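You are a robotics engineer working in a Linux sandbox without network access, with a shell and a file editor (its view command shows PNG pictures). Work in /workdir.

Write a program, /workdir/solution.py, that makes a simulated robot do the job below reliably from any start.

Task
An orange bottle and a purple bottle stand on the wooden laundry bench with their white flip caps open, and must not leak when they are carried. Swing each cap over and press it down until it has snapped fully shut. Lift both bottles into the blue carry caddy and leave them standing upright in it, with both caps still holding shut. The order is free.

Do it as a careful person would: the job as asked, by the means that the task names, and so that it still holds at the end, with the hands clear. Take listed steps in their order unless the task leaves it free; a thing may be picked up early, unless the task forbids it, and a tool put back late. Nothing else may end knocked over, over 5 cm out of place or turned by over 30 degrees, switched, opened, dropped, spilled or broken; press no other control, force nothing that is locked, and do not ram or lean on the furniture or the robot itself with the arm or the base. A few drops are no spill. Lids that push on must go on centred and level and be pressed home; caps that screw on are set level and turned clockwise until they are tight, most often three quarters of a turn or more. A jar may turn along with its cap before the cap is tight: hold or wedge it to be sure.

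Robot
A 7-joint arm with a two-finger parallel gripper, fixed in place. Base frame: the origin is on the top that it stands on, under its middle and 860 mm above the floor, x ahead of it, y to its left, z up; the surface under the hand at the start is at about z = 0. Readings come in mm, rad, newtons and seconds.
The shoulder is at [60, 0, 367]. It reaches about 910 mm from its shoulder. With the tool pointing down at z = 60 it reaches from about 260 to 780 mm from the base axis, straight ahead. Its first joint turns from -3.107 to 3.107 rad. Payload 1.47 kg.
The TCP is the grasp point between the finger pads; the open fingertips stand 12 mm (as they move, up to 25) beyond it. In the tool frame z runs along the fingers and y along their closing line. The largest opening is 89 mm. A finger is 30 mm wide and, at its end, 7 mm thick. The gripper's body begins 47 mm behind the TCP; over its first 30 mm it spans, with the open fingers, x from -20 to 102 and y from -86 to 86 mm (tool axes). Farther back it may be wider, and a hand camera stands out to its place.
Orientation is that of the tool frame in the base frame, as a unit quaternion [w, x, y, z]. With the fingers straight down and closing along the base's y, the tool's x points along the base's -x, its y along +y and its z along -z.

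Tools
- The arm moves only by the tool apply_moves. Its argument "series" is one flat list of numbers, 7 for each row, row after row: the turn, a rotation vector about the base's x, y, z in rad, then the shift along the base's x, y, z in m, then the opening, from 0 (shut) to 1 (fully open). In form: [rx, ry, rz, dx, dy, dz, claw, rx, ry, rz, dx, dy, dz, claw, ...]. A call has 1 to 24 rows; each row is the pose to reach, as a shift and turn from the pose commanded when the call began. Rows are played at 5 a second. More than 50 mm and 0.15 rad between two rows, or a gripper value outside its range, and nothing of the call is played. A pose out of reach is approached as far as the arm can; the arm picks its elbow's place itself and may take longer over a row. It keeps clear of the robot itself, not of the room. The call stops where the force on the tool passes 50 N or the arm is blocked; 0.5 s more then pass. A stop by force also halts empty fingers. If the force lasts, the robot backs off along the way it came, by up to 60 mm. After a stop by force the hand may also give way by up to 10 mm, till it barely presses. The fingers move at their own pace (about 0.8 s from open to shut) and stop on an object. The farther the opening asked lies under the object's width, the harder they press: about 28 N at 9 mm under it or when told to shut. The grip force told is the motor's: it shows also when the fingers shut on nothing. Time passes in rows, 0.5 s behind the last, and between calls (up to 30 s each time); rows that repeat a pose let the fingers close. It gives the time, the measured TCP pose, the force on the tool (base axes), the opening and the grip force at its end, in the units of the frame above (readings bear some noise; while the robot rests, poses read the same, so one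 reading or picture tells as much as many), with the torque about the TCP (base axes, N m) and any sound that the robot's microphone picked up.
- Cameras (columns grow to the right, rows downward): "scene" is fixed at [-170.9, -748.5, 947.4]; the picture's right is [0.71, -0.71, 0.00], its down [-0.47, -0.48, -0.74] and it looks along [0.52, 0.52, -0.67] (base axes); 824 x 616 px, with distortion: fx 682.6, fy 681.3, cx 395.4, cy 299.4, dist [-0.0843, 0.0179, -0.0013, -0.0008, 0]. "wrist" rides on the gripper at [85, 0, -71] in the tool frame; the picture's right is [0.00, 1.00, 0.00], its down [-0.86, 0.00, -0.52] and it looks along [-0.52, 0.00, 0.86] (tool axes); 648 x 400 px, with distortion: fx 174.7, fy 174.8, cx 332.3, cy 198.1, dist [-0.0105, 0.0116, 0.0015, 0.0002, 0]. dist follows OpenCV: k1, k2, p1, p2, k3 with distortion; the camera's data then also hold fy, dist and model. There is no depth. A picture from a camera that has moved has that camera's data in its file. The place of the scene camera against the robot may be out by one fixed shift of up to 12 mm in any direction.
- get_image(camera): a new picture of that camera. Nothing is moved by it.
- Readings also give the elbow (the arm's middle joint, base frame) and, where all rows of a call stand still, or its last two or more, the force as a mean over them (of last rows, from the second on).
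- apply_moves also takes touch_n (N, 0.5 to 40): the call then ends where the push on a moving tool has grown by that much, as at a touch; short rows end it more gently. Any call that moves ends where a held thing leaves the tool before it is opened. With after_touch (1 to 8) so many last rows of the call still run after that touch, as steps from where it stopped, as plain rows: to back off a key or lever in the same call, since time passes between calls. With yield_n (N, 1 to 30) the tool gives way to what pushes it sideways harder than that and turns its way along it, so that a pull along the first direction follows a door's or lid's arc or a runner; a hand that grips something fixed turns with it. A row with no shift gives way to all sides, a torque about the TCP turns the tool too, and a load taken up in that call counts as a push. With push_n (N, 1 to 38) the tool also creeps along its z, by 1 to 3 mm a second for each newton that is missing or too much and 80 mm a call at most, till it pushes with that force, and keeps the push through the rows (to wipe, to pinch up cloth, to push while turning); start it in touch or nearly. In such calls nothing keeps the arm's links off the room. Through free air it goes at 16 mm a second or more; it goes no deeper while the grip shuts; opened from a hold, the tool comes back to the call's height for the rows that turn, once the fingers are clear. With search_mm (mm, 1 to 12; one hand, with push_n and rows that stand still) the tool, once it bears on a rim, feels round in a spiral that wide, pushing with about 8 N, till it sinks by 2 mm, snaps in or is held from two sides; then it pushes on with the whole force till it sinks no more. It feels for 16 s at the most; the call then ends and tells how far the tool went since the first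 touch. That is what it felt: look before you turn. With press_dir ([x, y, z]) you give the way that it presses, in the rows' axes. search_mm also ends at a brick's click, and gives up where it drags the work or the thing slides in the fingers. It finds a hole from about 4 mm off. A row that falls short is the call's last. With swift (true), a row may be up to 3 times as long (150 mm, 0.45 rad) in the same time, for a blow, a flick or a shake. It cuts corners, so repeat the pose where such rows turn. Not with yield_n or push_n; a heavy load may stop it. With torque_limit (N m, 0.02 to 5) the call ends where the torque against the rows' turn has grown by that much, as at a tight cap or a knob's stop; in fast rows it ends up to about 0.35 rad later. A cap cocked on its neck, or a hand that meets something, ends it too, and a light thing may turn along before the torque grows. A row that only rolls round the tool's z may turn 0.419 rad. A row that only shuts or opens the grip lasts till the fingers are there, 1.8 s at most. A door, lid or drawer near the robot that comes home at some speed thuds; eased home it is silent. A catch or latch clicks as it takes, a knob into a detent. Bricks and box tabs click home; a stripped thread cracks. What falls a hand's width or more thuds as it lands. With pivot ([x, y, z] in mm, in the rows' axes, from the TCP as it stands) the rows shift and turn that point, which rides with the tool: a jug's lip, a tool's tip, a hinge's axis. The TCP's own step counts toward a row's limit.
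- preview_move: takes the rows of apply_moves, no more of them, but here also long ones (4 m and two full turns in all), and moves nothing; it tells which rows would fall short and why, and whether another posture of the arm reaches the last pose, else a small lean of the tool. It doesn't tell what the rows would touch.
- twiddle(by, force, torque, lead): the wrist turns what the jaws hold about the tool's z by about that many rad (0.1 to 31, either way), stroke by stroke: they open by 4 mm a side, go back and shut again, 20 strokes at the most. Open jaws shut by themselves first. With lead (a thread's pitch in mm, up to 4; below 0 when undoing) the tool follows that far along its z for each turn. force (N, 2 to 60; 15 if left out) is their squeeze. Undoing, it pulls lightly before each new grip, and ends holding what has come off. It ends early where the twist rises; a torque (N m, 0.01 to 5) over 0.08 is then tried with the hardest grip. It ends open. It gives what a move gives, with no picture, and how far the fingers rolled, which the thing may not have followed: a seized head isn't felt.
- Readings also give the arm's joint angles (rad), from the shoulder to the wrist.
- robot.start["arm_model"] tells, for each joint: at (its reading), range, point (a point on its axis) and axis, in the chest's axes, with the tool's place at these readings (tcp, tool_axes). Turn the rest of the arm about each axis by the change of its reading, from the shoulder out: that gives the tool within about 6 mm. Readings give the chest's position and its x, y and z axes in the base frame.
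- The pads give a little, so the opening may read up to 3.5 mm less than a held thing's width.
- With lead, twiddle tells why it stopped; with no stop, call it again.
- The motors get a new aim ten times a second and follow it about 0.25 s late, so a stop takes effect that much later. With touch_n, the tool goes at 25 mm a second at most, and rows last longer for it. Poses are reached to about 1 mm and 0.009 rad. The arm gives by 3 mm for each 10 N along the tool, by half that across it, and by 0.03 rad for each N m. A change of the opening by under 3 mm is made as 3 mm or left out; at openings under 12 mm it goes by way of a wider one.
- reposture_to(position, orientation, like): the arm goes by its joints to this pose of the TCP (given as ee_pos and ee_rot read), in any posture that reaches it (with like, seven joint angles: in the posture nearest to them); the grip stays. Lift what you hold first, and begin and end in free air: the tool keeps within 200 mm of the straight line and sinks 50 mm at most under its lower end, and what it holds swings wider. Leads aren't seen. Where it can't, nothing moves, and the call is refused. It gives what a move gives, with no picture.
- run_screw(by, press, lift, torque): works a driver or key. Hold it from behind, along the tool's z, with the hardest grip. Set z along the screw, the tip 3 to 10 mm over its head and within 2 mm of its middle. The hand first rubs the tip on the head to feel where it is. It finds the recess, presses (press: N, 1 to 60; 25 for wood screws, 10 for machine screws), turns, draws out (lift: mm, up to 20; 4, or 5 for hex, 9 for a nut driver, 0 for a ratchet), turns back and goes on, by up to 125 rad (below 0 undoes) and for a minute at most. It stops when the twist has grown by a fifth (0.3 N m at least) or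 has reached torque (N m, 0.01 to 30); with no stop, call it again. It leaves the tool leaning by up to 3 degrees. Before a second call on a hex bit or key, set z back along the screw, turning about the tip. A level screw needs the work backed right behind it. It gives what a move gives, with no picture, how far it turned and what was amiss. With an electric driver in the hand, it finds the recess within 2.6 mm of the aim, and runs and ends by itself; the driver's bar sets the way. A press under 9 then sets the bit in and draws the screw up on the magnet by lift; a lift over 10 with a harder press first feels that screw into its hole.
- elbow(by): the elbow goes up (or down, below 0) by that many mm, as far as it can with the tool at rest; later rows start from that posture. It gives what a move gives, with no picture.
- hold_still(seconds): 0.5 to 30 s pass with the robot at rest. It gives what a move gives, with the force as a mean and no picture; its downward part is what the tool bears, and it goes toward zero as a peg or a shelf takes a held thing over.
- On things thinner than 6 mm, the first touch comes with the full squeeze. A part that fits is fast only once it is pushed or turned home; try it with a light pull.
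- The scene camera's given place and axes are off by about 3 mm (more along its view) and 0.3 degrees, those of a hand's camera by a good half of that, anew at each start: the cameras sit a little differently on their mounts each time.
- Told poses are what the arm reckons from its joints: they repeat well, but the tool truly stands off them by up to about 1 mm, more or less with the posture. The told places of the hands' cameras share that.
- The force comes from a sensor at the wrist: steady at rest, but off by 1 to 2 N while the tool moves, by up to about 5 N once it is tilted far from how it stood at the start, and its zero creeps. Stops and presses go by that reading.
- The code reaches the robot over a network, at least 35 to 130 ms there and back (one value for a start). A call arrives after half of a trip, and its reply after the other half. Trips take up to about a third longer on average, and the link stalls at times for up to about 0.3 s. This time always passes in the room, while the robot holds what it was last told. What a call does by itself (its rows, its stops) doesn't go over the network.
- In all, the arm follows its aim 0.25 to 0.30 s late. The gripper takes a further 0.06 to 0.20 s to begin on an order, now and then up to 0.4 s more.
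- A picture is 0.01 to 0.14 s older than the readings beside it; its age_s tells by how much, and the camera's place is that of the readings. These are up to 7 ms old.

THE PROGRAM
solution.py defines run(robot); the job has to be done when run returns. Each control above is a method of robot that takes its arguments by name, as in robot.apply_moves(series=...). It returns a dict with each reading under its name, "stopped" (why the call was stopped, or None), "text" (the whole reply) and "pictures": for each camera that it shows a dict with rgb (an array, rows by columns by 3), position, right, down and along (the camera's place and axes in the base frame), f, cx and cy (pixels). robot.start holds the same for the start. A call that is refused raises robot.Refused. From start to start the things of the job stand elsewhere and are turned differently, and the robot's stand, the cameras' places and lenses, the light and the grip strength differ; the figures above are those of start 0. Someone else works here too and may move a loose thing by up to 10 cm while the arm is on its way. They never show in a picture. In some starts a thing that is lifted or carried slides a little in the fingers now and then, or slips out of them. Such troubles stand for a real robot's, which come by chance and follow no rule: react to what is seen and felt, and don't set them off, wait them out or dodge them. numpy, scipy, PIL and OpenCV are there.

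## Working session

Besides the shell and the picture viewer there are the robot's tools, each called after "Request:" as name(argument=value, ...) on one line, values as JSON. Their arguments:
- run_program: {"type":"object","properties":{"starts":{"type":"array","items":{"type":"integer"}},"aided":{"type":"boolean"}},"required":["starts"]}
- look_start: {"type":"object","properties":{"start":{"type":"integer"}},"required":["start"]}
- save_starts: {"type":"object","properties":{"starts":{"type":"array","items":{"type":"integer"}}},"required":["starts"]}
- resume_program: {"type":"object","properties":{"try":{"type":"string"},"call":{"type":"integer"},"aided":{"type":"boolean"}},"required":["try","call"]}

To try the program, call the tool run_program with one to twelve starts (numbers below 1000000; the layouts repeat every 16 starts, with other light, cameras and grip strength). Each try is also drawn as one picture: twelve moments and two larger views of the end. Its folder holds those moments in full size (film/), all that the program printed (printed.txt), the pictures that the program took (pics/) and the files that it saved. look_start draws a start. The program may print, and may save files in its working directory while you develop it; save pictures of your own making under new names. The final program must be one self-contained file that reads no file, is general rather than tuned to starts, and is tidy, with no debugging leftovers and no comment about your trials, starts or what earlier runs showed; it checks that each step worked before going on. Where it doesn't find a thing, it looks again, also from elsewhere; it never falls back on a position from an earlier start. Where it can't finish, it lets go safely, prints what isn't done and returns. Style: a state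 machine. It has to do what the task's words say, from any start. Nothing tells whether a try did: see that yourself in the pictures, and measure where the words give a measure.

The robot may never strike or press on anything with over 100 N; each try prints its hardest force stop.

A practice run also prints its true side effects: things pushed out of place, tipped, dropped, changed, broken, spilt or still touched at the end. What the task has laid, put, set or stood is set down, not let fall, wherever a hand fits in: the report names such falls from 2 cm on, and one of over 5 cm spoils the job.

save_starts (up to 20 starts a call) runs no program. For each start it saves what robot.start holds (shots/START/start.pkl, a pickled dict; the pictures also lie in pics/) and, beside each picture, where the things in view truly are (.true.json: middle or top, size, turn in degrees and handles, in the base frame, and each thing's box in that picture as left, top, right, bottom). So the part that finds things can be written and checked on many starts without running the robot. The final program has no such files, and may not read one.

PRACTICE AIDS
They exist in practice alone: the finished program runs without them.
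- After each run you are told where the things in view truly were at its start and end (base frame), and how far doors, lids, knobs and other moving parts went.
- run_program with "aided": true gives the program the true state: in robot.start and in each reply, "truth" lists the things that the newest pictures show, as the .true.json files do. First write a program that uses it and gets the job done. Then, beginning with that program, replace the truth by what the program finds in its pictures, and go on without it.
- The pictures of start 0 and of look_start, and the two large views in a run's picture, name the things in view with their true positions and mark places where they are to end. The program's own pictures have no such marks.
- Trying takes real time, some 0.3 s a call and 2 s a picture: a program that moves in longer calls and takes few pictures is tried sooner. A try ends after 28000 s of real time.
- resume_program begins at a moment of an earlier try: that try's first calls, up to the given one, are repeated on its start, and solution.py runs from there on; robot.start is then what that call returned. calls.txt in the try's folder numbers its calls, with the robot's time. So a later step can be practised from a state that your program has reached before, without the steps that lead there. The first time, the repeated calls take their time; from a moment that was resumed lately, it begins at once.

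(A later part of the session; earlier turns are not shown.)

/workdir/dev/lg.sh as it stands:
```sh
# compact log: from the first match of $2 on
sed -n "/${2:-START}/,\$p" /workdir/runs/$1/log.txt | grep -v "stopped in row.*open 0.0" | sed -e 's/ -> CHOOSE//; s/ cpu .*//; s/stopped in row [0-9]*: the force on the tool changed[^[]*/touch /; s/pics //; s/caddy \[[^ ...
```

Request:
run_program(starts=[24,25,26,27,28,29,37,39], aided=true)

```text
start 24: the program ran to its end; ended at 120 s after 82 calls; force stops 0; side effects: none; picture: runs/019_start24/film.png
truly, at the start (base frame, mm): collar gel flip cap middle [366.0, 55.0, 149.0], turned to 70.0 degrees (shut 0.0, open 150.0); brush rinse flip cap middle [315.0, -68.0, 139.0], turned to 70.0 degrees (shut 0.0, open 150.0); collar gel bottle middle [367.0, 70.0, 66.0], turned 177.0 degrees; carry caddy middle [760.0, 5.0, 105.0], turned 0.0 degrees; brush rinse bottle middle [321.0, -82.0, 61.0], turned 24.0 degrees
truly, at the end (base frame, mm): collar gel flip cap middle [654.0, 63.0, 140.0], turned to -0.0 degrees (shut 0.0, open 150.0); brush rinse flip cap middle [655.0, -55.0, 130.0], turned to -0.0 degrees (shut 0.0, open 150.0); collar gel bottle middle [654.0, 63.0, 70.0], turned -124.0 degrees; carry caddy middle [760.0, 5.0, 105.0], turned 0.0 degrees; brush rinse bottle middle [655.0, -55.0, 65.0], turned -58.0 degrees; electric toothbrush head middle [725.0, 326.0, 205.0], turned to -0.0 degrees (shut 0.0, open 360.0); electric toothbrush button middle [725.0, 321.0, 90.0], slid to -0.0 (shut 0.0, open 3.0); rechargeable battery middle [530.0, 230.0, 25.0], turned 0.0 degrees; rechargeable battery middle [490.0, 215.0, 25.0], turned 0.0 degrees; electric toothbrush middle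 [725.0, 335.0, 105.0], turned 0.0 degrees; bobbin middle [830.0, 200.0, 6.0], turned 0.0 degrees; rechargeable battery middle [450.0, 230.0, 25.0], turned 0.0 degrees; thread reel middle [900.0, 200.0, 22.0], turned 0.0 degrees; bobbin middle [820.0, 270.0, 6.0], turned 0.0 degrees; thread reel middle [890.0, 280.0, 22.0], turned 0.0 degrees; toothbrush charger middle [640.0, 400.0, 21.0], turned 0.0 degrees
truly, parts that move: collar gel flip cap turns from 0 (shut) to 150 (open) degrees: 70 at the start, 0 to 70 on the way, -0 at the end; brush rinse flip cap turns from 0 (shut) to 150 (open) degrees: 70 at the start, 0 to 70 on the way, -0 at the end; electric toothbrush head turns from 0 (shut) to 360 (open) degrees: -0 at the start, -0 to -0 on the way, -0 at the end; electric toothbrush button slides from 0 (shut) to 3 (open) mm: -0 at the start, -0 to -0 on the way, -0 at the end; ultraviolet steriliser start button slides from 0 (shut) to 3 (open) mm: -0 at the start, -0 to -0 on the way, -0 at the end; battery charger contact lid turns from 0 (shut) to 160 (open) degrees: -0 at the start, -0 to -0 on the way, -0 at the end; ultraviolet steriliser lid turns from 0 (shut) to 100 (open) degrees: -0 at the start, -0 to -0 on the way, -0 at the end; laundry bench middle top drawer slides from 0 (shut) to 390 (open) mm: 0 at the start, 0 to 0 on the way, 0 at the end

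start 25: the program ran to its end; ended at 134 s after 89 calls; force stops 0; side effects: none; picture: runs/019_start25/film.png
truly, at the start (base frame, mm): collar gel flip cap middle [127.0, -217.0, 149.0], turned to 70.0 degrees (shut 0.0, open 150.0); brush rinse flip cap middle [185.0, -307.0, 139.0], turned to 70.0 degrees (shut 0.0, open 150.0); collar gel bottle middle [127.0, -202.0, 66.0], turned -180.0 degrees; carry caddy middle [512.0, -502.0, 105.0], turned 128.0 degrees; brush rinse bottle middle [195.0, -319.0, 61.0], turned 40.0 degrees
truly, at the end (base frame, mm): collar gel flip cap middle [494.0, -381.0, 140.0], turned to -0.0 degrees (shut 0.0, open 150.0); brush rinse flip cap middle [401.0, -452.0, 130.0], turned to -0.0 degrees (shut 0.0, open 150.0); collar gel bottle middle [494.0, -381.0, 70.0], turned -156.0 degrees; carry caddy middle [512.0, -502.0, 105.0], turned 128.0 degrees; brush rinse bottle middle [401.0, -452.0, 65.0], turned 56.0 degrees; rechargeable battery middle [534.0, -230.0, 25.0], turned -45.0 degrees; rechargeable battery middle [573.0, -247.0, 25.0], turned -45.0 degrees; rechargeable battery middle [516.0, -191.0, 25.0], turned -45.0 degrees; electric toothbrush head middle [778.0, -318.0, 205.0], turned to -0.0 degrees (shut 0.0, open 360.0); mouth guard middle [353.0, -99.0, 5.0], turned -45.0 degrees
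truly, parts that move: collar gel flip cap turns from 0 (shut) to 150 (open) degrees: 70 at the start, 0 to 70 on the way, -0 at the end; brush rinse flip cap turns from 0 (shut) to 150 (open) degrees: 70 at the start, 0 to 70 on the way, -0 at the end; electric toothbrush head turns from 0 (shut) to 360 (open) degrees: -0 at the start, -0 to -0 on the way, -0 at the end; electric toothbrush button slides from 0 (shut) to 3 (open) mm: -0 at the start, -0 to -0 on the way, -0 at the end; laundry bench left top drawer slides from 0 (shut) to 390 (open) mm: 0 at the start, 0 to 0 on the way, 0 at the end; ultraviolet steriliser start button slides from 0 (shut) to 3 (open) mm: -0 at the start, -0 to -0 on the way, -0 at the end; laundry bench middle top drawer slides from 0 (shut) to 390 (open) mm: 0 at the start, 0 to 0 on the way, 0 at the end; battery charger contact lid turns from 0 (shut) to 160 (open) degrees: -0 at the start, -0 to -0 on the way, -0 at the end

start 26: the program ran to its end; ended at 143 s after 95 calls; force stops 0; side effects: none; picture: runs/019_start26/film.png
truly, at the start (base frame, mm): collar gel flip cap middle [105.0, -198.0, 149.0], turned to 70.0 degrees (shut 0.0, open 150.0); brush rinse flip cap middle [265.0, -415.0, 139.0], turned to 70.0 degrees (shut 0.0, open 150.0); collar gel bottle middle [119.0, -192.0, 66.0], turned 111.0 degrees; carry caddy middle [577.0, -569.0, 105.0], turned -45.0 degrees; brush rinse bottle middle [270.0, -429.0, 61.0], turned 18.0 degrees; guard tabs jar middle [693.0, 142.0, 418.0], turned -35.0 degrees; silver dip jar middle [502.0, 333.0, 418.0], turned -33.0 degrees; mouth guard middle [353.0, -99.0, 5.0], turned -45.0 degrees; ultraviolet steriliser lid middle [487.0, 133.0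, 88.0], turned to -0.0 degrees (shut 0.0, open 100.0)
truly, at the end (base frame, mm): collar gel flip cap middle [467.0, -530.0, 140.0], turned to -0.0 degrees (shut 0.0, open 150.0); brush rinse flip cap middle [547.0, -453.0, 130.0], turned to -0.0 degrees (shut 0.0, open 150.0); collar gel bottle middle [467.0, -530.0, 70.0], turned 27.0 degrees; carry caddy middle [577.0, -569.0, 105.0], turned -45.0 degrees; brush rinse bottle middle [547.0, -453.0, 65.0], turned 43.0 degrees; rechargeable battery middle [573.0, -247.0, 25.0], turned -45.0 degrees; rechargeable battery middle [534.0, -230.0, 25.0], turned -45.0 degrees; electric toothbrush middle [785.0, -311.0, 105.0], turned -45.0 degrees; rechargeable battery middle [516.0, -191.0, 25.0], turned -45.0 degrees; bobbin middle [764.0, -481.0, 6.0], turned -45.0 degrees; bobbin middle [806.0, -424.0, 6.0], turned -45.0 degrees; thread reel middle [813.0, -530.0, 22.0], turned -45.0 degrees; toothbrush charger middle [771.0, -205.0, 21.0], turned -45.0 degrees; battery charger contact lid middle [654.0, -81.0, 70.0], turned to -0.0 degrees (shut 0.0, open 160.0); thread reel middle [863.0, -466.0, 22.0], turned -45.0 degrees; battery charger middle [652.0, -84.0, 36.0], turned -45.0 degrees
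truly, parts that move: collar gel flip cap turns from 0 (shut) to 150 (open) degrees: 70 at the start, 0 to 70 on the way, -0 at the end; brush rinse flip cap turns from 0 (shut) to 150 (open) degrees: 70 at the start, -0 to 70 on the way, -0 at the end; ultraviolet steriliser lid turns from 0 (shut) to 100 (open) degrees: -0 at the start, -0 to -0 on the way, -0 at the end; ultraviolet steriliser start button slides from 0 (shut) to 3 (open) mm: -0 at the start, -0 to -0 on the way, -0 at the end; electric toothbrush head turns from 0 (shut) to 360 (open) degrees: -0 at the start, -0 to -0 on the way, -0 at the end; electric toothbrush button slides from 0 (shut) to 3 (open) mm: -0 at the start, -0 to -0 on the way, -0 at the end; laundry bench middle top drawer slides from 0 (shut) to 390 (open) mm: 0 at the start, 0 to 0 on the way, 0 at the end; laundry bench left top drawer slides from 0 (shut) to 390 (open) mm: 0 at the start, 0 to 0 on the way, 0 at the end

start 27: the program ran to its end; ended at 126 s after 87 calls; force stops 0; side effects: none; picture: runs/019_start27/film.png
truly, at the start (base frame, mm): collar gel flip cap middle [534.0, 107.0, 149.0], turned to 70.0 degrees (shut 0.0, open 150.0); brush rinse flip cap middle [602.0, -44.0, 139.0], turned to 70.0 degrees (shut 0.0, open 150.0); collar gel bottle middle [548.0, 102.0, 66.0], turned 72.0 degrees; carry caddy middle [860.0, 5.0, 105.0], turned 0.0 degrees; brush rinse bottle middle [611.0, -32.0, 61.0], turned 145.0 degrees
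truly, at the end (base frame, mm): collar gel flip cap middle [749.0, 66.0, 140.0], turned to -0.0 degrees (shut 0.0, open 150.0); brush rinse flip cap middle [748.0, -60.0, 130.0], turned to -0.0 degrees (shut 0.0, open 150.0); collar gel bottle middle [749.0, 66.0, 70.0], turned 106.0 degrees; carry caddy middle [860.0, 5.0, 105.0], turned 0.0 degrees; brush rinse bottle middle [748.0, -60.0, 65.0], turned 77.0 degrees; rechargeable battery middle [590.0, 215.0, 25.0], turned 0.0 degrees; rechargeable battery middle [630.0, 230.0, 25.0], turned 0.0 degrees; electric toothbrush head middle [825.0, 326.0, 205.0], turned to -0.0 degrees (shut 0.0, open 360.0); rechargeable battery middle [550.0, 230.0, 25.0], turned 0.0 degrees; electric toothbrush button middle [825.0, 321.0, 90.0], slid to -0.0 (shut 0.0, open 3.0)
truly, parts that move: collar gel flip cap turns from 0 (shut) to 150 (open) degrees: 70 at the start, 0 to 70 on the way, -0 at the end; brush rinse flip cap turns from 0 (shut) to 150 (open) degrees: 70 at the start, 0 to 70 on the way, -0 at the end; electric toothbrush head turns from 0 (shut) to 360 (open) degrees: -0 at the start, -0 to -0 on the way, -0 at the end; electric toothbrush button slides from 0 (shut) to 3 (open) mm: -0 at the start, -0 to -0 on the way, -0 at the end; laundry bench middle top drawer slides from 0 (shut) to 390 (open) mm: 0 at the start, 0 to 0 on the way, 0 at the end; battery charger contact lid turns from 0 (shut) to 160 (open) degrees: -0 at the start, -0 to -0 on the way, -0 at the end; ultraviolet steriliser start button slides from 0 (shut) to 3 (open) mm: -0 at the start, -0 to -0 on the way, -0 at the end; ultraviolet steriliser lid turns from 0 (shut) to 100 (open) degrees: -0 at the start, -0 to -0 on the way, -0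 at the end

start 28: the program ran to its end; ended at 134 s after 88 calls; force stops 0; side effects: none; picture: runs/019_start28/film.png
truly, at the start (base frame, mm): collar gel flip cap middle [366.0, 96.0, 149.0], turned to 70.0 degrees (shut 0.0, open 150.0); brush rinse flip cap middle [542.0, 48.0, 139.0], turned to 70.0 degrees (shut 0.0, open 150.0); collar gel bottle middle [378.0, 87.0, 66.0], turned 54.0 degrees; carry caddy middle [810.0, 5.0, 105.0], turned 0.0 degrees; brush rinse bottle middle [553.0, 38.0, 61.0], turned 49.0 degrees
truly, at the end (base frame, mm): collar gel flip cap middle [704.0, -59.0, 140.0], turned to -0.0 degrees (shut 0.0, open 150.0); brush rinse flip cap middle [701.0, 71.0, 130.0], turned to -0.0 degrees (shut 0.0, open 150.0); collar gel bottle middle [704.0, -59.0, 70.0], turned 45.0 degrees; carry caddy middle [810.0, 5.0, 105.0], turned 0.0 degrees; brush rinse bottle middle [701.0, 71.0, 65.0], turned 60.0 degrees; electric toothbrush head middle [775.0, 326.0, 205.0], turned to -0.0 degrees (shut 0.0, open 360.0); rechargeable battery middle [580.0, 230.0, 25.0], turned 0.0 degrees; rechargeable battery middle [540.0, 215.0, 25.0], turned 0.0 degrees; electric toothbrush button middle [775.0, 321.0, 90.0], slid to -0.0 (shut 0.0, open 3.0); rechargeable battery middle [500.0, 230.0, 25.0], turned 0.0 degrees; electric toothbrush middle [775.0, 335.0, 105.0], turned 0.0 degrees; bobbin middle [880.0, 200.0, 6.0], turned 0.0 degrees; bobbin middle [870.0, 270.0, 6.0], turned 0.0 degrees; thread reel middle [950.0, 200.0, 22.0], turned 0.0 degrees; battery charger contact lid middle [520.0, 405.0, 70.0], turned to -0.0 degrees (shut 0.0, open 160.0); toothbrush charger middle [690.0, 400.0, 21.0], turned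 0.0 degrees
truly, parts that move: collar gel flip cap turns from 0 (shut) to 150 (open) degrees: 70 at the start, 0 to 70 on the way, -0 at the end; brush rinse flip cap turns from 0 (shut) to 150 (open) degrees: 70 at the start, -0 to 70 on the way, -0 at the end; electric toothbrush head turns from 0 (shut) to 360 (open) degrees: -0 at the start, -0 to -0 on the way, -0 at the end; electric toothbrush button slides from 0 (shut) to 3 (open) mm: -0 at the start, -0 to -0 on the way, -0 at the end; battery charger contact lid turns from 0 (shut) to 160 (open) degrees: -0 at the start, -0 to -0 on the way, -0 at the end; ultraviolet steriliser start button slides from 0 (shut) to 3 (open) mm: -0 at the start, -0 to -0 on the way, -0 at the end; ultraviolet steriliser lid turns from 0 (shut) to 100 (open) degrees: -0 at the start, -0 to -0 on the way, -0 at the end

start 29: the program ran to its end; ended at 185 s after 126 calls; force stops 1, the hardest at 52 N; side effects: brush rinse was dropped, not set down; brush rinse bottle was let fall 10 cm into its place; picture: runs/019_start29/film.png
truly, at the start (base frame, mm): collar gel flip cap middle [420.0, -59.0, 149.0], turned to 70.0 degrees (shut 0.0, open 150.0); brush rinse flip cap middle [326.0, 9.0, 139.0], turned to 70.0 degrees (shut 0.0, open 150.0); collar gel bottle middle [422.0, -44.0, 66.0], turned 172.0 degrees; carry caddy middle [901.0, -47.0, 105.0], turned -175.0 degrees; brush rinse bottle middle [317.0, 21.0, 61.0], turned -143.0 degrees; wall cupboard left cupboard right door middle [273.0, 341.0, 921.0], turned to 0.0 degrees (shut 0.0, open 92.0)
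truly, at the end (base frame, mm): collar gel flip cap middle [762.0, -68.0, 140.0], turned to -0.0 degrees (shut 0.0, open 150.0); brush rinse flip cap middle [793.0, -171.0, 130.0], turned to -0.0 degrees (shut 0.0, open 150.0); collar gel bottle middle [762.0, -68.0, 70.0], turned -168.0 degrees; carry caddy middle [892.0, -73.0, 105.0], turned -169.0 degrees; brush rinse bottle middle [793.0, -171.0, 65.0], turned -104.0 degrees; electric toothbrush head middle [825.0, 326.0, 205.0], turned to -0.0 degrees (shut 0.0, open 360.0); rechargeable battery middle [630.0, 230.0, 25.0], turned 0.0 degrees; rechargeable battery middle [590.0, 215.0, 25.0], turned 0.0 degrees; electric toothbrush button middle [825.0, 321.0, 90.0], slid to -0.0 (shut 0.0, open 3.0); bobbin middle [930.0, 200.0, 6.0], turned 0.0 degrees; rechargeable battery middle [550.0, 230.0, 25.0], turned 0.0 degrees; electric toothbrush middle [825.0, 335.0, 105.0], turned 0.0 degrees; thread reel middle [1000.0, 200.0, 22.0], turned 0.0 degrees
truly, parts that move: collar gel flip cap turns from 0 (shut) to 150 (open) degrees: 70 at the start, -0 to 70 on the way, -0 at the end; brush rinse flip cap turns from 0 (shut) to 150 (open) degrees: 70 at the start, -0 to 70 on the way, -0 at the end; wall cupboard left cupboard right door turns from 0 (shut) to 92 (open) degrees: 0 at the start, 0 to 0 on the way, 0 at the end; electric toothbrush head turns from 0 (shut) to 360 (open) degrees: -0 at the start, -0 to -0 on the way, -0 at the end; electric toothbrush button slides from 0 (shut) to 3 (open) mm: -0 at the start, -0 to -0 on the way, -0 at the end; ultraviolet steriliser start button slides from 0 (shut) to 3 (open) mm: -0 at the start, -0 to -0 on the way, -0 at the end; ultraviolet steriliser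 lid turns from 0 (shut) to 100 (open) degrees: -0 at the start, -0 to -0 on the way, -0 at the end; laundry bench left top drawer slides from 0 (shut) to 390 (open) mm: 0 at the start, 0 to 0 on the way, 0 at the end

start 37: the program ran to its end; ended at 134 s after 85 calls; force stops 0; side effects: none; picture: runs/019_start37/film.png
truly, at the start (base frame, mm): collar gel flip cap middle [259.0, 92.0, 149.0], turned to 70.0 degrees (shut 0.0, open 150.0); brush rinse flip cap middle [760.0, 247.0, 139.0], turned to 70.0 degrees (shut 0.0, open 150.0); collar gel bottle middle [273.0, 99.0, 66.0], turned 116.0 degrees; carry caddy middle [884.0, 32.0, 105.0], turned 0.0 degrees; brush rinse bottle middle [747.0, 239.0, 61.0], turned -58.0 degrees
truly, at the end (base frame, mm): collar gel flip cap middle [778.0, -24.0, 140.0], turned to -0.0 degrees (shut 0.0, open 150.0); brush rinse flip cap middle [776.0, 99.0, 130.0], turned to -0.0 degrees (shut 0.0, open 150.0); collar gel bottle middle [778.0, -24.0, 70.0], turned 60.0 degrees; carry caddy middle [884.0, 32.0, 105.0], turned 0.0 degrees; brush rinse bottle middle [776.0, 99.0, 65.0], turned -60.0 degrees; electric toothbrush head middle [875.0, 326.0, 205.0], turned to -0.0 degrees (shut 0.0, open 360.0); rechargeable battery middle [680.0, 230.0, 25.0], turned 0.0 degrees; rechargeable battery middle [640.0, 215.0, 25.0], turned 0.0 degrees; electric toothbrush button middle [875.0, 321.0, 90.0], slid to -0.0 (shut 0.0, open 3.0); rechargeable battery middle [600.0, 230.0, 25.0], turned 0.0 degrees; electric toothbrush middle [875.0, 335.0, 105.0], turned 0.0 degrees; bobbin middle [980.0, 200.0, 6.0], turned 0.0 degrees; battery charger contact lid middle [620.0, 405.0, 70.0],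 turned to -0.0 degrees (shut 0.0, open 160.0); toothbrush charger middle [790.0, 400.0, 21.0], turned 0.0 degrees; bobbin middle [970.0, 270.0, 6.0], turned 0.0 degrees; battery charger middle [620.0, 402.0, 36.0], turned 0.0 degrees
truly, parts that move: collar gel flip cap turns from 0 (shut) to 150 (open) degrees: 70 at the start, 0 to 70 on the way, -0 at the end; brush rinse flip cap turns from 0 (shut) to 150 (open) degrees: 70 at the start, 0 to 70 on the way, -0 at the end; electric toothbrush head turns from 0 (shut) to 360 (open) degrees: -0 at the start, -0 to -0 on the way, -0 at the end; electric toothbrush button slides from 0 (shut) to 3 (open) mm: -0 at the start, -0 to -0 on the way, -0 at the end; battery charger contact lid turns from 0 (shut) to 160 (open) degrees: -0 at the start, -0 to -0 on the way, -0 at the end; ultraviolet steriliser lid turns from 0 (shut) to 100 (open) degrees: -0 at the start, -0 to -0 on the way, -0 at the end; ultrasonic cleaner lid turns from 0 (shut) to 100 (open) degrees: -0 at the start, -0 to -0 on the way, -0 at the end; ultrasonic cleaner start button slides from 0 (shut) to 3 (open) mm: -0 at the start, -0 to -0 on the way, -0 at the end

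start 39: the program ran to its end; ended at 150 s after 91 calls; force stops 0; side effects: none; picture: runs/019_start39/film.png
truly, at the start (base frame, mm): collar gel flip cap middle [229.0, 92.0, 149.0], turned to 70.0 degrees (shut 0.0, open 150.0); brush rinse flip cap middle [502.0, 9.0, 139.0], turned to 70.0 degrees (shut 0.0, open 150.0); collar gel bottle middle [233.0, 77.0, 66.0], turned 16.0 degrees; carry caddy middle [891.0, -40.0, 105.0], turned 3.0 degrees; brush rinse bottle middle [489.0, 1.0, 61.0], turned -60.0 degrees
truly, at the end (base frame, mm): collar gel flip cap middle [787.0, -100.0, 140.0], turned to -0.0 degrees (shut 0.0, open 150.0); brush rinse flip cap middle [792.0, 19.0, 130.0], turned to -0.0 degrees (shut 0.0, open 150.0); collar gel bottle middle [787.0, -100.0, 70.0], turned -134.0 degrees; carry caddy middle [891.0, -40.0, 105.0], turned 3.0 degrees; brush rinse bottle middle [792.0, 19.0, 65.0], turned 117.0 degrees; electric toothbrush head middle [825.0, 326.0, 205.0], turned to -0.0 degrees (shut 0.0, open 360.0); electric toothbrush button middle [825.0, 321.0, 90.0], slid to -0.0 (shut 0.0, open 3.0); rechargeable battery middle [630.0, 230.0, 25.0], turned 0.0 degrees; rechargeable battery middle [590.0, 215.0, 25.0], turned 0.0 degrees; bobbin middle [930.0, 200.0, 6.0], turned 0.0 degrees; electric toothbrush middle [825.0, 335.0, 105.0], turned 0.0 degrees; rechargeable battery middle [550.0, 230.0, 25.0], turned 0.0 degrees; thread reel middle [1000.0, 200.0, 22.0], turned 0.0 degrees; bobbin middle [920.0, 270.0, 6.0], turned 0.0 degrees; thread reel middle [990.0, 280.0, 22.0], turned 0.0 degrees
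truly, parts that move: collar gel flip cap turns from 0 (shut) to 150 (open) degrees: 70 at the start, 0 to 70 on the way, -0 at the end; brush rinse flip cap turns from 0 (shut) to 150 (open) degrees: 70 at the start, 0 to 70 on the way, -0 at the end; electric toothbrush head turns from 0 (shut) to 360 (open) degrees: -0 at the start, -0 to -0 on the way, -0 at the end; electric toothbrush button slides from 0 (shut) to 3 (open) mm: -0 at the start, -0 to -0 on the way, -0 at the end; battery charger contact lid turns from 0 (shut) to 160 (open) degrees: -0 at the start, -0 to -0 on the way, -0 at the end; ultraviolet steriliser start button slides from 0 (shut) to 3 (open) mm: -0 at the start, -0 to -0 on the way, -0 at the end; laundry bench middle top drawer slides from 0 (shut) to 390 (open) mm: 0 at the start, 0 to 0 on the way, 0 at the end; ultrasonic cleaner start button slides from 0 (shut) to 3 (open) mm: -0 at the start, -0 to -0 on the way, -0 at the end
```

```bash
cd /workdir/dev; ls; sh lg.sh 019_start29 GRIP | head -120
```

```text
base.py
data.py
devcollar.py
devdrop.py
devlay.py
devlog.py
e1.py
e2.py
ed.py
ev_b.py
ev_c.py
ev_f.py
ev_l.py
ev_r.py
ev_r2.py
ev_s.py
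ld.py
lg.sh
mk.sh
old
ov_b.py
ov_c.py
ov_n.py
p0_head.py
p1_shapes.py
p2_vision.py
p3_arm.py
p4_plan.py
p5_job.py
pics.py
probe.py
sheet.py
stub_job.py
vis.py
65.8 GRIP [9, 10] lean 30 orange [424.7 -45.5 66. ] yaw 175 flap 0 up S err [ 2.7 -1.5] 3 -> CARRY
77.9 touch z 112.4 F [0.6, 0.5, -2.1] open 40.0
81.4 CARRY [11] lean 30 cerr [5.2 3. ] -0.1 orange [792.7 10.8 70. ] yaw 140 flap 0 up S
83.7 INSPECT [12] lean 20 orange [793.8 9.9 70. ] yaw 136 flap 0 up S err [ 2.8 -0.1] -1
87.5 INSPECT [13] lean 0 purple [322.1 20. 61. ] yaw -141 flap 0 up S err [ 2.1 -2. ] 2
99.2 GRIP [14, 15] lean -20 purple [322.1 20.4 61. ] yaw -140 flap 0 up S err [ 2.1 -1.6] 3 -> CARRY
111.6 touch z 129.2 F [-0.7, 0.3, -1.0] open 33.6
114.0 CARRY [16] lean -20 cerr [5.2 3. ] -0.1 purple [322.1 20.4 61. ] yaw -140 flap 0 up S -> PUT_BACK
121.3 touch z 124.7 F [1.2, -0.7, -2.6] open 33.6
125.1 PUT_BACK lean -20 purple [322.1 20.4 61. ] yaw -140 flap 0 up S err [-484.9 132.4] -18
127.2 INSPECT [17] lean 0 purple [308.1 8.6 61. ] yaw -131 flap 0 up S err [ 2.1 -2.4] 0
139.0 GRIP [18, 19] lean 20 purple [308.9 9.3 61. ] yaw -131 flap 0 up S err [ 2.9 -1.7] 0 -> CARRY
146.8 stopped in row 4: the force on the tool passed its limit at 52 N (the ['heard: click'] z 189.8 F [0.1, 2.6, 3.2] open 27.3
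146.8 CARRY [20] lean 20 cerr [5.2 3. ] -0.1 purple [308.9 9.3 61. ] yaw -131 flap 0 up S -> PUT_BACK
147.6 stopped in row 1: the held thing left the tool; the commanded pose is ['heard: thud'] z 205.0 F [0.2, -1.3, 1.4] open 20.3
150.5 PUT_BACK lean 20 purple [ 798.7 -115.9 61. ] yaw 0 flap 0 up S err [ 8.7 35.1] -55
155.6 UNWIND lean 0 purple [ 798.7 -115.9 61. ] yaw 0 flap 0 up S err [ 8.7 35.1] -55
158.9 MEASURE_CADDY [21] lean 30 cerr [5.6 3. ] -0.1 purple [ 798.3 -152.7 61. ] yaw 6 flap 0 up S err [ 5.3 18.3] -70
163.0 INSPECT [22] lean 20 purple [ 796.4 -172.4 65. ] yaw -99 flap 0 up S err [ 3.4 -1.4] 5
171.9 FOLD_CAP [23] lean 30 purple [ 796. -172.4 65. ] yaw -101 flap 0 up S err [ 3. -1.4] 3 -> PRESS_CAP
179.3 INSPECT [24] lean 20 purple [ 796.2 -173. 65. ] yaw -103 flap 0 up S err [ 3.2 -2. ] 1
181.7 INSPECT [25] lean 20 orange [765.2 -70.3 70. ] yaw -166 flap 0 up S err [ 3.2 -2.3] 2
184.5 FINISH lean 20 orange [765.2 -70.3 70. ] yaw -166 flap 0 up S err [ 3.2 -2.3] 2 -> DONE
```

```bash
cd /workdir/dev; cat p5_job.py
```

```text
# ---------------------------------------------------------------- the job

class State(Enum):
    START = auto()
    CHOOSE = auto()
    UNWIND = auto()
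    FIND_CADDY = auto()
    MEASURE_CADDY = auto()
    SEARCH = auto()
    INSPECT = auto()
    FOLD_CAP = auto()
    PRESS_CAP = auto()
    STAND_UP = auto()
    DRAG = auto()
    RIGHT = auto()
    GRIP = auto()
    CARRY = auto()
    PUT_BACK = auto()
    FINISH = auto()
    DONE = auto()


MOST_TRIES = {State.SEARCH: 8, State.INSPECT: 40, State.FOLD_CAP: 8, State.STAND_UP: 10, State.RIGHT: 5,
              State.GRIP: 10}
GOOD_MATCH = 0.3
FEELING_HEIGHT, MOST_SLIDE = 60.0, 25.0


class Job:
    """Each state does one step and names the next; every step is followed by a fresh look."""

    def __init__(self, robot):
        self.robot = robot
        self.arm = Arm(robot)
        self.caddy = Caddy()
        self.bottles = make_bottles()
        self.bottle = None          # the one that is being worked on
        self.direction = None       # bearing of the work area from the shoulder
        self.grip_pose = None       # where the bottle in the hand was taken
        self.grip_width = 0.0
        self.recent_views = deque(maxlen=10)
        self.tries = Counter()

    def run(self):
        state = State.START
        while state is not State.DONE:
            try:
                state = getattr(self, state.name.lower())()
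            except self.robot.Refused:
                state = self.after_refusal(state)

    def after_refusal(self, state):
        self.forget_views()
        if state is State.FINISH:
            return State.DONE
        if self.grip_pose is not None:
            return State.FINISH if state is State.PUT_BACK else State.PUT_BACK
        return State.CHOOSE

    # ---- what is known

    def things(self):
        return [Stand, *(thing for thing in (self.caddy, *self.bottles) if thing.pos is not None)]

    def obstacles(self):
        return [thing for thing in self.things() if thing is not self.bottle]

    def clutter(self):
        return Clutter(self.recent_views, self.bottle, self.caddy)

    def lacks(self, bottle):
        """What is still to be done about a bottle."""
        if bottle.pos is None:
            return ["was not found"]
        wrong = (("is not known to have its cap snapped shut", not bottle.sealed),
                 ("is not upright", not bottle.upright),
                 ("is not in the caddy", not self.caddy.contains(bottle.middle)))
        return [text for text, applies in wrong if applies]

    def in_work_area(self, point):
        along, aside, _ = (point - SHOULDER) @ about_z(self.direction)
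        return -100 < along < 1100 and abs(aside) < 360

    def forget_views(self):
        for bottle in self.bottles:
            bottle.views = []

    def move_caddy(self, seen):
        for bottle in self.bottles:
            if self.caddy.pos is not None and bottle.pos is not None and self.caddy.contains(bottle.middle):
                turn = about_z(wrap(2 * (yaw_of(seen.rot) - yaw_of(self.caddy.rot))) / 2)
                bottle.pos, bottle.rot = seen.pos + turn @ (bottle.pos - self.caddy.pos), turn @ bottle.rot
        self.caddy.pos, self.caddy.rot = seen.pos, seen.rot

    # ---- looking and moving

    def look(self, camera="wrist"):
        self.recent_views.append(View(self.arm.picture(camera), camera == "wrist"))
        return self.recent_views[-1]

    def look_round(self):
        """Views from where the hand is, then from one lookout after the other."""
        yield self.look("scene")
        yield self.look()
        for pose in lookouts(self.direction):
            if self.travel(pose[None]) is not None:
                yield self.look()
                yield self.look("scene")

    def still_there(self, bottle):
        """Take one more look; if it agrees with the last, refine the bottle's place from both."""
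        view = self.look()
        seen = BottleFit(bottle, [view]).as_known()
        marks = bottle.outline if bottle.upright else np.array([0 * UP, bottle.height * UP])
        if seen.match < GOOD_MATCH - 0.1 or seen.offset(bottle, marks) > (16 if bottle.upright else 22):
            bottle.views = []
            return False
        bottle.views = [*bottle.views[:1], view]
        seen = BottleFit(bottle, bottle.views).as_known()
        bottle.pos, bottle.rot, bottle.flap = seen.pos, seen.rot, seen.flap
        return True

    def others_have_moved(self):
        """Check in the scene camera that the caddy and the other bottle are still where they were."""
        view = self.look("scene")
        if self.tries["moved"] >= 3:
            return False
        seen = fit_caddy(view, [self.caddy.place])
        self.caddy.measured = seen.match < GOOD_MATCH or seen.offset(self.caddy, Caddy.TUB) < 45
        gone = [thing for thing in self.obstacles() if thing in self.bottles and view.bare(thing.middle) > 0.7]
        for bottle in gone:
            bottle.pos, bottle.views = None, []
        moved = bool(gone) or not self.caddy.measured
        self.tries["moved"] += moved
        return moved

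    def reachable(self, poses, onward, points, obstacles, heights):
        """The index of the first pose that the arm can go to and on from, and the route to above it."""
        for index, (pose, more) in enumerate(zip(poses, onward)):
            for height in heights:
                for path in sorted(routes(self.arm.pose, pose, points, obstacles, height), key=effort):
                    if self.arm.reaches(np.vstack([path, pose, more])):
                        return index, path
        return None, None

    def travel(self, poses, onward=None, opening=FULL_OPENING):
        """Take the empty hand to the first pose in reach; gives its index, or None."""
        arm = self.arm
        index, path = self.reachable(poses, poses if onward is None else onward, hand_points(FULL_OPENING),
                                     self.things(), (TRAVEL_HEIGHT, TRAVEL_HEIGHT - 50))
        if index is None:
            return None
        arm.claw = np.broadcast_to(opening, len(poses))[index] / FULL_OPENING
        if arm.follow(path, 45) and (path[-1, 2] < poses[index, 2] + 3 or arm.move(poses[index], 10, touch_n=6)):
            return index
        arm.rise(60)
        self.caddy.measured = False
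        self.forget_views()
        return None

    def take(self, pose, widest):
        """Go on to a grip and close on the bottle; back off unless it is felt between the fingers."""
        arm = self.arm
        hover, opening = arm.pose, arm.claw * FULL_OPENING
        self.forget_views()
        arm.move(pose, 10, touch_n=5)
        if np.linalg.norm(arm.pos - pose[:3]) < 12:
            arm.set_opening(GRIP_OPENING)
            if self.holding() and arm.opening < widest + 7:
                self.grip_pose, self.grip_width = arm.pose, arm.opening
                return True
            arm.set_opening(opening)
        arm.move(hover, 20)
        return False

    def stroke(self, plan, force):
        """Press the shut fingertips on the bottle and draw it along; gives how far they went."""
        arm, shift = self.arm, np.zeros(3)
        for second_look in (True, False):
            paths = plan()
            index = self.travel(paths[:, 0], paths, opening=0)
            if index is None or second_look and not self.still_there(self.bottle):
                return shift
        self.forget_views()
        on_top, *onward = paths[index, 1:]
        arm.move(shifted(on_top, -14 * UP), 10, touch_n=force / 2 + 1)
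        if abs(arm.pos[2] - on_top[2]) < 13:
            arm.follow(arm.pose + onward - on_top, force, push_n=force, press_dir=[0, 0, -1])
            shift = (arm.pos - on_top[:3]) * [1, 1, 0]
        arm.rise(15, 5)
        arm.rise(95)
        return shift

    def hand_and_load(self):
        return np.vstack([hand_points(self.arm.opening), held_points(self.bottle.outline, self.bottle, self.grip_pose)])

    def holding(self):
        return self.arm.opening > self.arm.claw * FULL_OPENING + 4

    def set_down(self, pose):
        """Lower the bottle, which may have slid in the fingers, till it is felt to stand."""
        if self.arm.pos[2] > pose[2] + FEELING_HEIGHT + 5:
            self.arm.move(shifted(pose, UP * FEELING_HEIGHT), 25)
        if not self.holding():
            return False
        touched = not self.arm.move(shifted(pose, -12 * UP), 8, touch_n=4)
        return touched and self.holding() and self.arm.pos[2] < pose[2] + MOST_SLIDE

    def stood_at(self, pose):
        """Note where the bottle stands now that the hand has set it down at this pose."""
        bottle, turn = self.bottle, hand_axes(pose) @ hand_axes(self.grip_pose).T
        bottle.pos = pose[:3] + turn @ (bottle.pos - self.grip_pose[:3])
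        bottle.rot = about_z(yaw_of(turn @ bottle.rot))

    def let_go(self, opening):
        """Open, and draw the fingers back along their length."""
        self.grip_pose = None
        self.arm.set_opening(opening)
        lean = self.arm.pose[4]
        back = -self.arm.rot[:, 2] * 75 if abs(lean) > rad(45) else UP * 75
        self.arm.move(shifted(self.arm.pose, back), 20)

    def lost_it(self):
        """The bottle left the fingers: look for it below the hand first, and doubt its cap."""
        bottle, self.grip_pose = self.bottle, None
        bottle.pos, bottle.rot = self.arm.pos * [1, 1, 0], np.eye(3)
        bottle.shaken, bottle.rightings, bottle.blocked_leans = True, 0, []
        self.recent_views.clear()
        self.caddy.measured = False
        self.arm.rise_to(260)
        self.arm.set_opening(FULL_OPENING)
        return State.CHOOSE

    # ---- the states

    def start(self):
        seen = find_caddy([View(self.robot.start["pictures"]["scene"], False)])
        if seen:
            self.move_caddy(seen)
        self.direction = from_shoulder(np.r_[seen.pos if seen else self.arm.pos, 0, 0])[1]
        home = lookouts(self.direction)[0]
        self.arm.move(np.r_[home[:3], self.arm.pose[3:]])
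        self.arm.unwind(home)
        return State.CHOOSE

    def choose(self):
        if self.arm.wound_up and self.tries[State.UNWIND] < 6:
            return State.UNWIND
        if not self.caddy.measured:
            self.tries[State.MEASURE_CADDY] += 1
            if self.tries[State.MEASURE_CADDY] > 15:
                return State.FINISH
            return State.FIND_CADDY if self.caddy.pos is None else State.MEASURE_CADDY
        waiting = [bottle for bottle in self.bottles
                   if not bottle.given_up and (self.lacks(bottle) or not bottle.views)]
        if not waiting:
            return State.FINISH
        bottle = self.bottle = min(waiting, key=self.urgency)
        if bottle.pos is None:
            state = State.SEARCH
        elif not bottle.views:
            state = State.INSPECT
        elif bottle.lying:
            state = State.STAND_UP
        elif not bottle.upright:
            state = self.way_to_right(bottle)
        else:
            state = State.GRIP if bottle.sealed else State.FOLD_CAP
        bottle.tries[state] += 1
        bottle.given_up = bottle.tries[state] > MOST_TRIES[state]
        return State.CHOOSE if bottle.given_up else state

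    def urgency(self, bottle):
        """First know where both are and check the last step; then the caps; then carry, the nearer one first."""
        if bottle.pos is None:
            return (False,)
        unchecked = bottle is self.bottle and not bottle.views
        order = self.caddy.distance(bottle.middle) // 40 if bottle.sealed else bottle is not self.bottle
        return (True, not unchecked, not self.lacks(bottle), bottle.sealed, bottle.tries[State.GRIP] // 2, order,
                bottle is not self.bottle)

    def way_to_right(self, bottle):
        """The ways to deal with a leaning bottle, taken in turn."""
        ways = [State.RIGHT, State.GRIP] if bottle.rot[2, 2] > np.cos(rad(38)) else [State.GRIP, State.RIGHT]
        if not self.caddy.contains(bottle.middle):
            ways.append(State.STAND_UP)
        bottle.rightings += 1
        return ways[(bottle.rightings - 1) % len(ways)]

    def unwind(self):
        self.tries[State.UNWIND] += 1
        home = lookouts(self.direction)[:1]
        if self.travel(home) is not None:
            self.arm.unwind(home[0])
        return State.CHOOSE

    def find_caddy(self):
        for view in self.look_round():
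            seen = find_caddy([view])
            if seen:
                self.move_caddy(seen)
                self.direction = from_shoulder(np.r_[seen.pos, 0, 0])[1]
                break
        return State.CHOOSE

    def measure_caddy(self):
        if self.travel(caddy_viewing_poses(self.caddy)) is not None:
            seen = find_caddy([self.look()])
            if seen is None:
                self.caddy.pos = None
            else:
                self.caddy.measured = np.linalg.norm(seen.pos - self.caddy.pos) < 45
                self.move_caddy(seen)
        return State.CHOOSE

    def search(self):
        bottle = self.bottle
        least = 0.2 if bottle.tries[State.SEARCH] < 3 else -0.3
        for view in self.look_round():
            for seen in find_bottle(bottle, view, self.caddy):
                new = all(np.linalg.norm(seen.pos - lead) > 40 for lead in bottle.false_leads)
                if seen.match > least and new and self.in_work_area(seen.pos):
                    bottle.pos, bottle.rot, bottle.flap = seen.pos, seen.rot, seen.flap
                    return State.CHOOSE
        bottle.false_leads = []
        return State.CHOOSE

    def inspect(self):
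        bottle = self.bottle
        poses = viewing_poses(bottle, self.obstacles())
        for _ in range(3):
            index = self.travel(poses)
            if index is None:
                break
            view = self.look()
            sightings = [(np.linalg.norm(seen.middle(bottle) - bottle.middle), seen)
                         for seen in find_bottle(bottle, view, self.caddy)
                         if seen.match > GOOD_MATCH and self.in_work_area(seen.pos)]
            if sightings:
                moved, seen = max(sightings, key=lambda pair: pair[1].match - pair[0] / 500)
                bottle.pos, bottle.rot, bottle.flap = seen.pos, seen.rot, seen.flap
                bottle.views = [view] if moved < 45 else []
                bottle.shaken |= not bottle.upright
                in_doubt = bottle.upright and (bottle.shaken or self.caddy.contains(bottle.middle))
                if bottle.snapped and bottle.views and in_doubt and BottleFit(bottle, [view]).flap_stands_open():
                    bottle.snapped, bottle.views = False, []
                return State.CHOOSE
            poses = poses[np.argsort(abs(wrap(poses[:, 3] - poses[index, 3])) < rad(45), kind="stable")]
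        bottle.false_leads.append(bottle.pos)
        bottle.pos = None
        return State.CHOOSE

    def fold_cap(self):
        bottle, arm = self.bottle, self.arm
        paths = sweep_paths(bottle, self.obstacles())[2 * (bottle.tries[State.FOLD_CAP] // 3):]
        hovers = paths[:, 0].copy()
        hovers[:, :3] = bottle.pos + UP * (bottle.height + 80)
        index = self.travel(hovers, paths)
        if index is None or not self.still_there(bottle):
            return State.CHOOSE
        path = sweep_path(bottle, *paths[index, 0, 3:])
        self.forget_views()
        arm.claw, arm.heard = 0.0, ""
        if arm.move(path[0], 12) and arm.move(path[1], 10, touch_n=6):
            arm.follow(path[2:], 4, touch_n=6)
            if np.linalg.norm(arm.pos - path[-1, :3]) < 12:
                return State.PRESS_CAP
        arm.rise(50, 12)
        return State.CHOOSE

    def press_cap(self):
        bottle, arm = self.bottle, self.arm
        above = sweep_path(bottle, *arm.pose[3:])[-1]
        for force in PRESS_FORCES:
            arm.move(shifted(above, -UP * (12 + 0.6 * force)), 2.5, touch_n=force)
            flap_top = arm.pos[2] - above[2] + 14
            arm.rise(8, 4)
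            if "click" in arm.heard:
                bottle.snap_force = force
            bottle.snapped = force >= bottle.snap_force and -3 < flap_top < FLAP_THICKNESS + 3
            if bottle.snapped or flap_top <= -3:
                break
        if bottle.snapped:
            bottle.flap, bottle.shaken = 0.0, False
        arm.rise(45, 15)
        return State.CHOOSE

    def stand_up(self):
        bottle, arm = self.bottle, self.arm
        if self.caddy.contains(bottle.middle):
            bottle.given_up = True          # the hand does not fit down to the caddy's floor
            return State.CHOOSE
        self.look("scene")
        clutter = self.clutter()
        grips, cost = fallen_grasps(bottle, self.direction, self.obstacles(), clutter)
        if cost.min(initial=np.inf) > 25 and bottle.tries[State.DRAG] < 3:
            return State.DRAG
        index = self.travel(drawn_back(grips, FALLEN_APPROACH), grips)
        if index is None:
            return State.DRAG
        if not self.still_there(bottle):
            return State.CHOOSE
        grip = fallen_grasp(bottle, grips[index, 4])
        spots = varied(*standing_spots(bottle, grip, self.direction, self.obstacles(), clutter))[0]
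        if not self.take(grip, 2 * HALF_WIDTH):
            bottle.blocked_leans.append(grip[4])
            return State.CHOOSE
        index, path = self.reachable(spots, spots, self.hand_and_load(), [*self.obstacles(), clutter], (SKIM_HEIGHT,))
        if index is None or not (arm.follow(path, 30) and self.set_down(spots[index])):
            return State.PUT_BACK
        self.stood_at(spots[index])
        self.let_go(FULL_OPENING)
        return State.CHOOSE

    def drag(self):
        bottle, clutter = self.bottle, self.clutter()
        bottle.tries[State.DRAG] += 1
        if bottle.views:
            shift = self.stroke(lambda: dragging_strokes(bottle, self.direction, self.obstacles(), clutter), 8)
            bottle.pos, bottle.blocked_leans = bottle.pos + shift, []
        return State.CHOOSE

    def right(self):
        bottle, clutter = self.bottle, self.clutter()
        shift = self.stroke(lambda: righting_strokes(bottle, self.obstacles(), clutter), 4)
        bottle.pos = bottle.pos + shift / 2
        return State.CHOOSE

    def grip(self):
        bottle = self.bottle
        grips, openings = (options[bottle.tries[State.PUT_BACK]:]
                           for options in grasps(bottle, self.caddy, self.obstacles()))
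        index = self.travel(shifted(grips, UP * 75), grips, openings)
        top, yaw = bottle.top, bottle.yaw
        if index is None or self.others_have_moved() or not self.still_there(bottle):
            return State.CHOOSE
        correction = np.r_[bottle.top - top, wrap(bottle.yaw - yaw) * bottle.upright, 0]
        return State.CARRY if self.take(grips[index] + correction, 2 * HALF_DEPTH) else State.CHOOSE

    def carry(self):
        bottle, arm, grip = self.bottle, self.arm, self.grip_pose
        clutter, blocked = self.clutter(), []
        for _ in range(3):
            plans = carry_plans(bottle, grip, arm.pose, self.hand_and_load(), self.caddy, self.obstacles(), clutter)
            spot, path = next(((spot, path) for spot, path in plans
                               if all(np.linalg.norm(spot[:2] - other[:2]) > 10 for other in blocked)
                               and arm.reaches([*path, spot])), (None, None))
            if spot is None or not arm.move(path[0], CARRY_STEP) or arm.opening < self.grip_width - 3.5:
                break
            if not arm.follow(path, CARRY_STEP):
                break
            seen = fit_caddy(self.look(), [self.caddy.place])
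            if seen.match < GOOD_MATCH - 0.1:
                self.caddy.measured = False
                break
            if seen.offset(self.caddy, self.caddy.local(spot[None, :3])) > 12:
                self.move_caddy(seen)
            elif self.set_down(spot):
                self.stood_at(spot)
                self.let_go(RELEASE_OPENING)
                return State.CHOOSE
            elif self.holding():
                blocked.append(spot)
            else:
                break
        return State.PUT_BACK

    def put_back(self):
        """Return a bottle that cannot be carried on to where it was taken from."""
        bottle, arm, grip = self.bottle, self.arm, self.grip_pose
        if not self.holding():
            return self.lost_it()
        bottle.tries[State.PUT_BACK] += 1
        if np.linalg.norm(arm.pos[:2] - grip[:2]) > 10:
            obstacles = [*self.obstacles(), self.clutter()]
            least = SKIM_HEIGHT if self.caddy.measured else CARRY_HEIGHT + 30
            arm.follow(route([arm.pose, grip], self.hand_and_load(), obstacles, least), 30)
        self.set_down(grip)
        if not self.holding():
            return self.lost_it()
        self.let_go(self.grip_width + 20)
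        return State.CHOOSE

    def finish(self):
        if self.caddy.pos is None:
            print("Not done: the caddy was not found.")
        for bottle in self.bottles if self.caddy.pos is not None else ():
            if self.lacks(bottle):
                print(f"Not done: the {bottle.colour} bottle {' and '.join(self.lacks(bottle))}.")
        if self.grip_pose is not None:
            self.arm.move(shifted(self.arm.pose, UP * (20 - self.arm.pos[2])), 8, touch_n=4)
            self.let_go(FULL_OPENING)
        self.arm.rise_to(300)
        return State.DONE


def run(robot):
    Job(robot).run()
```

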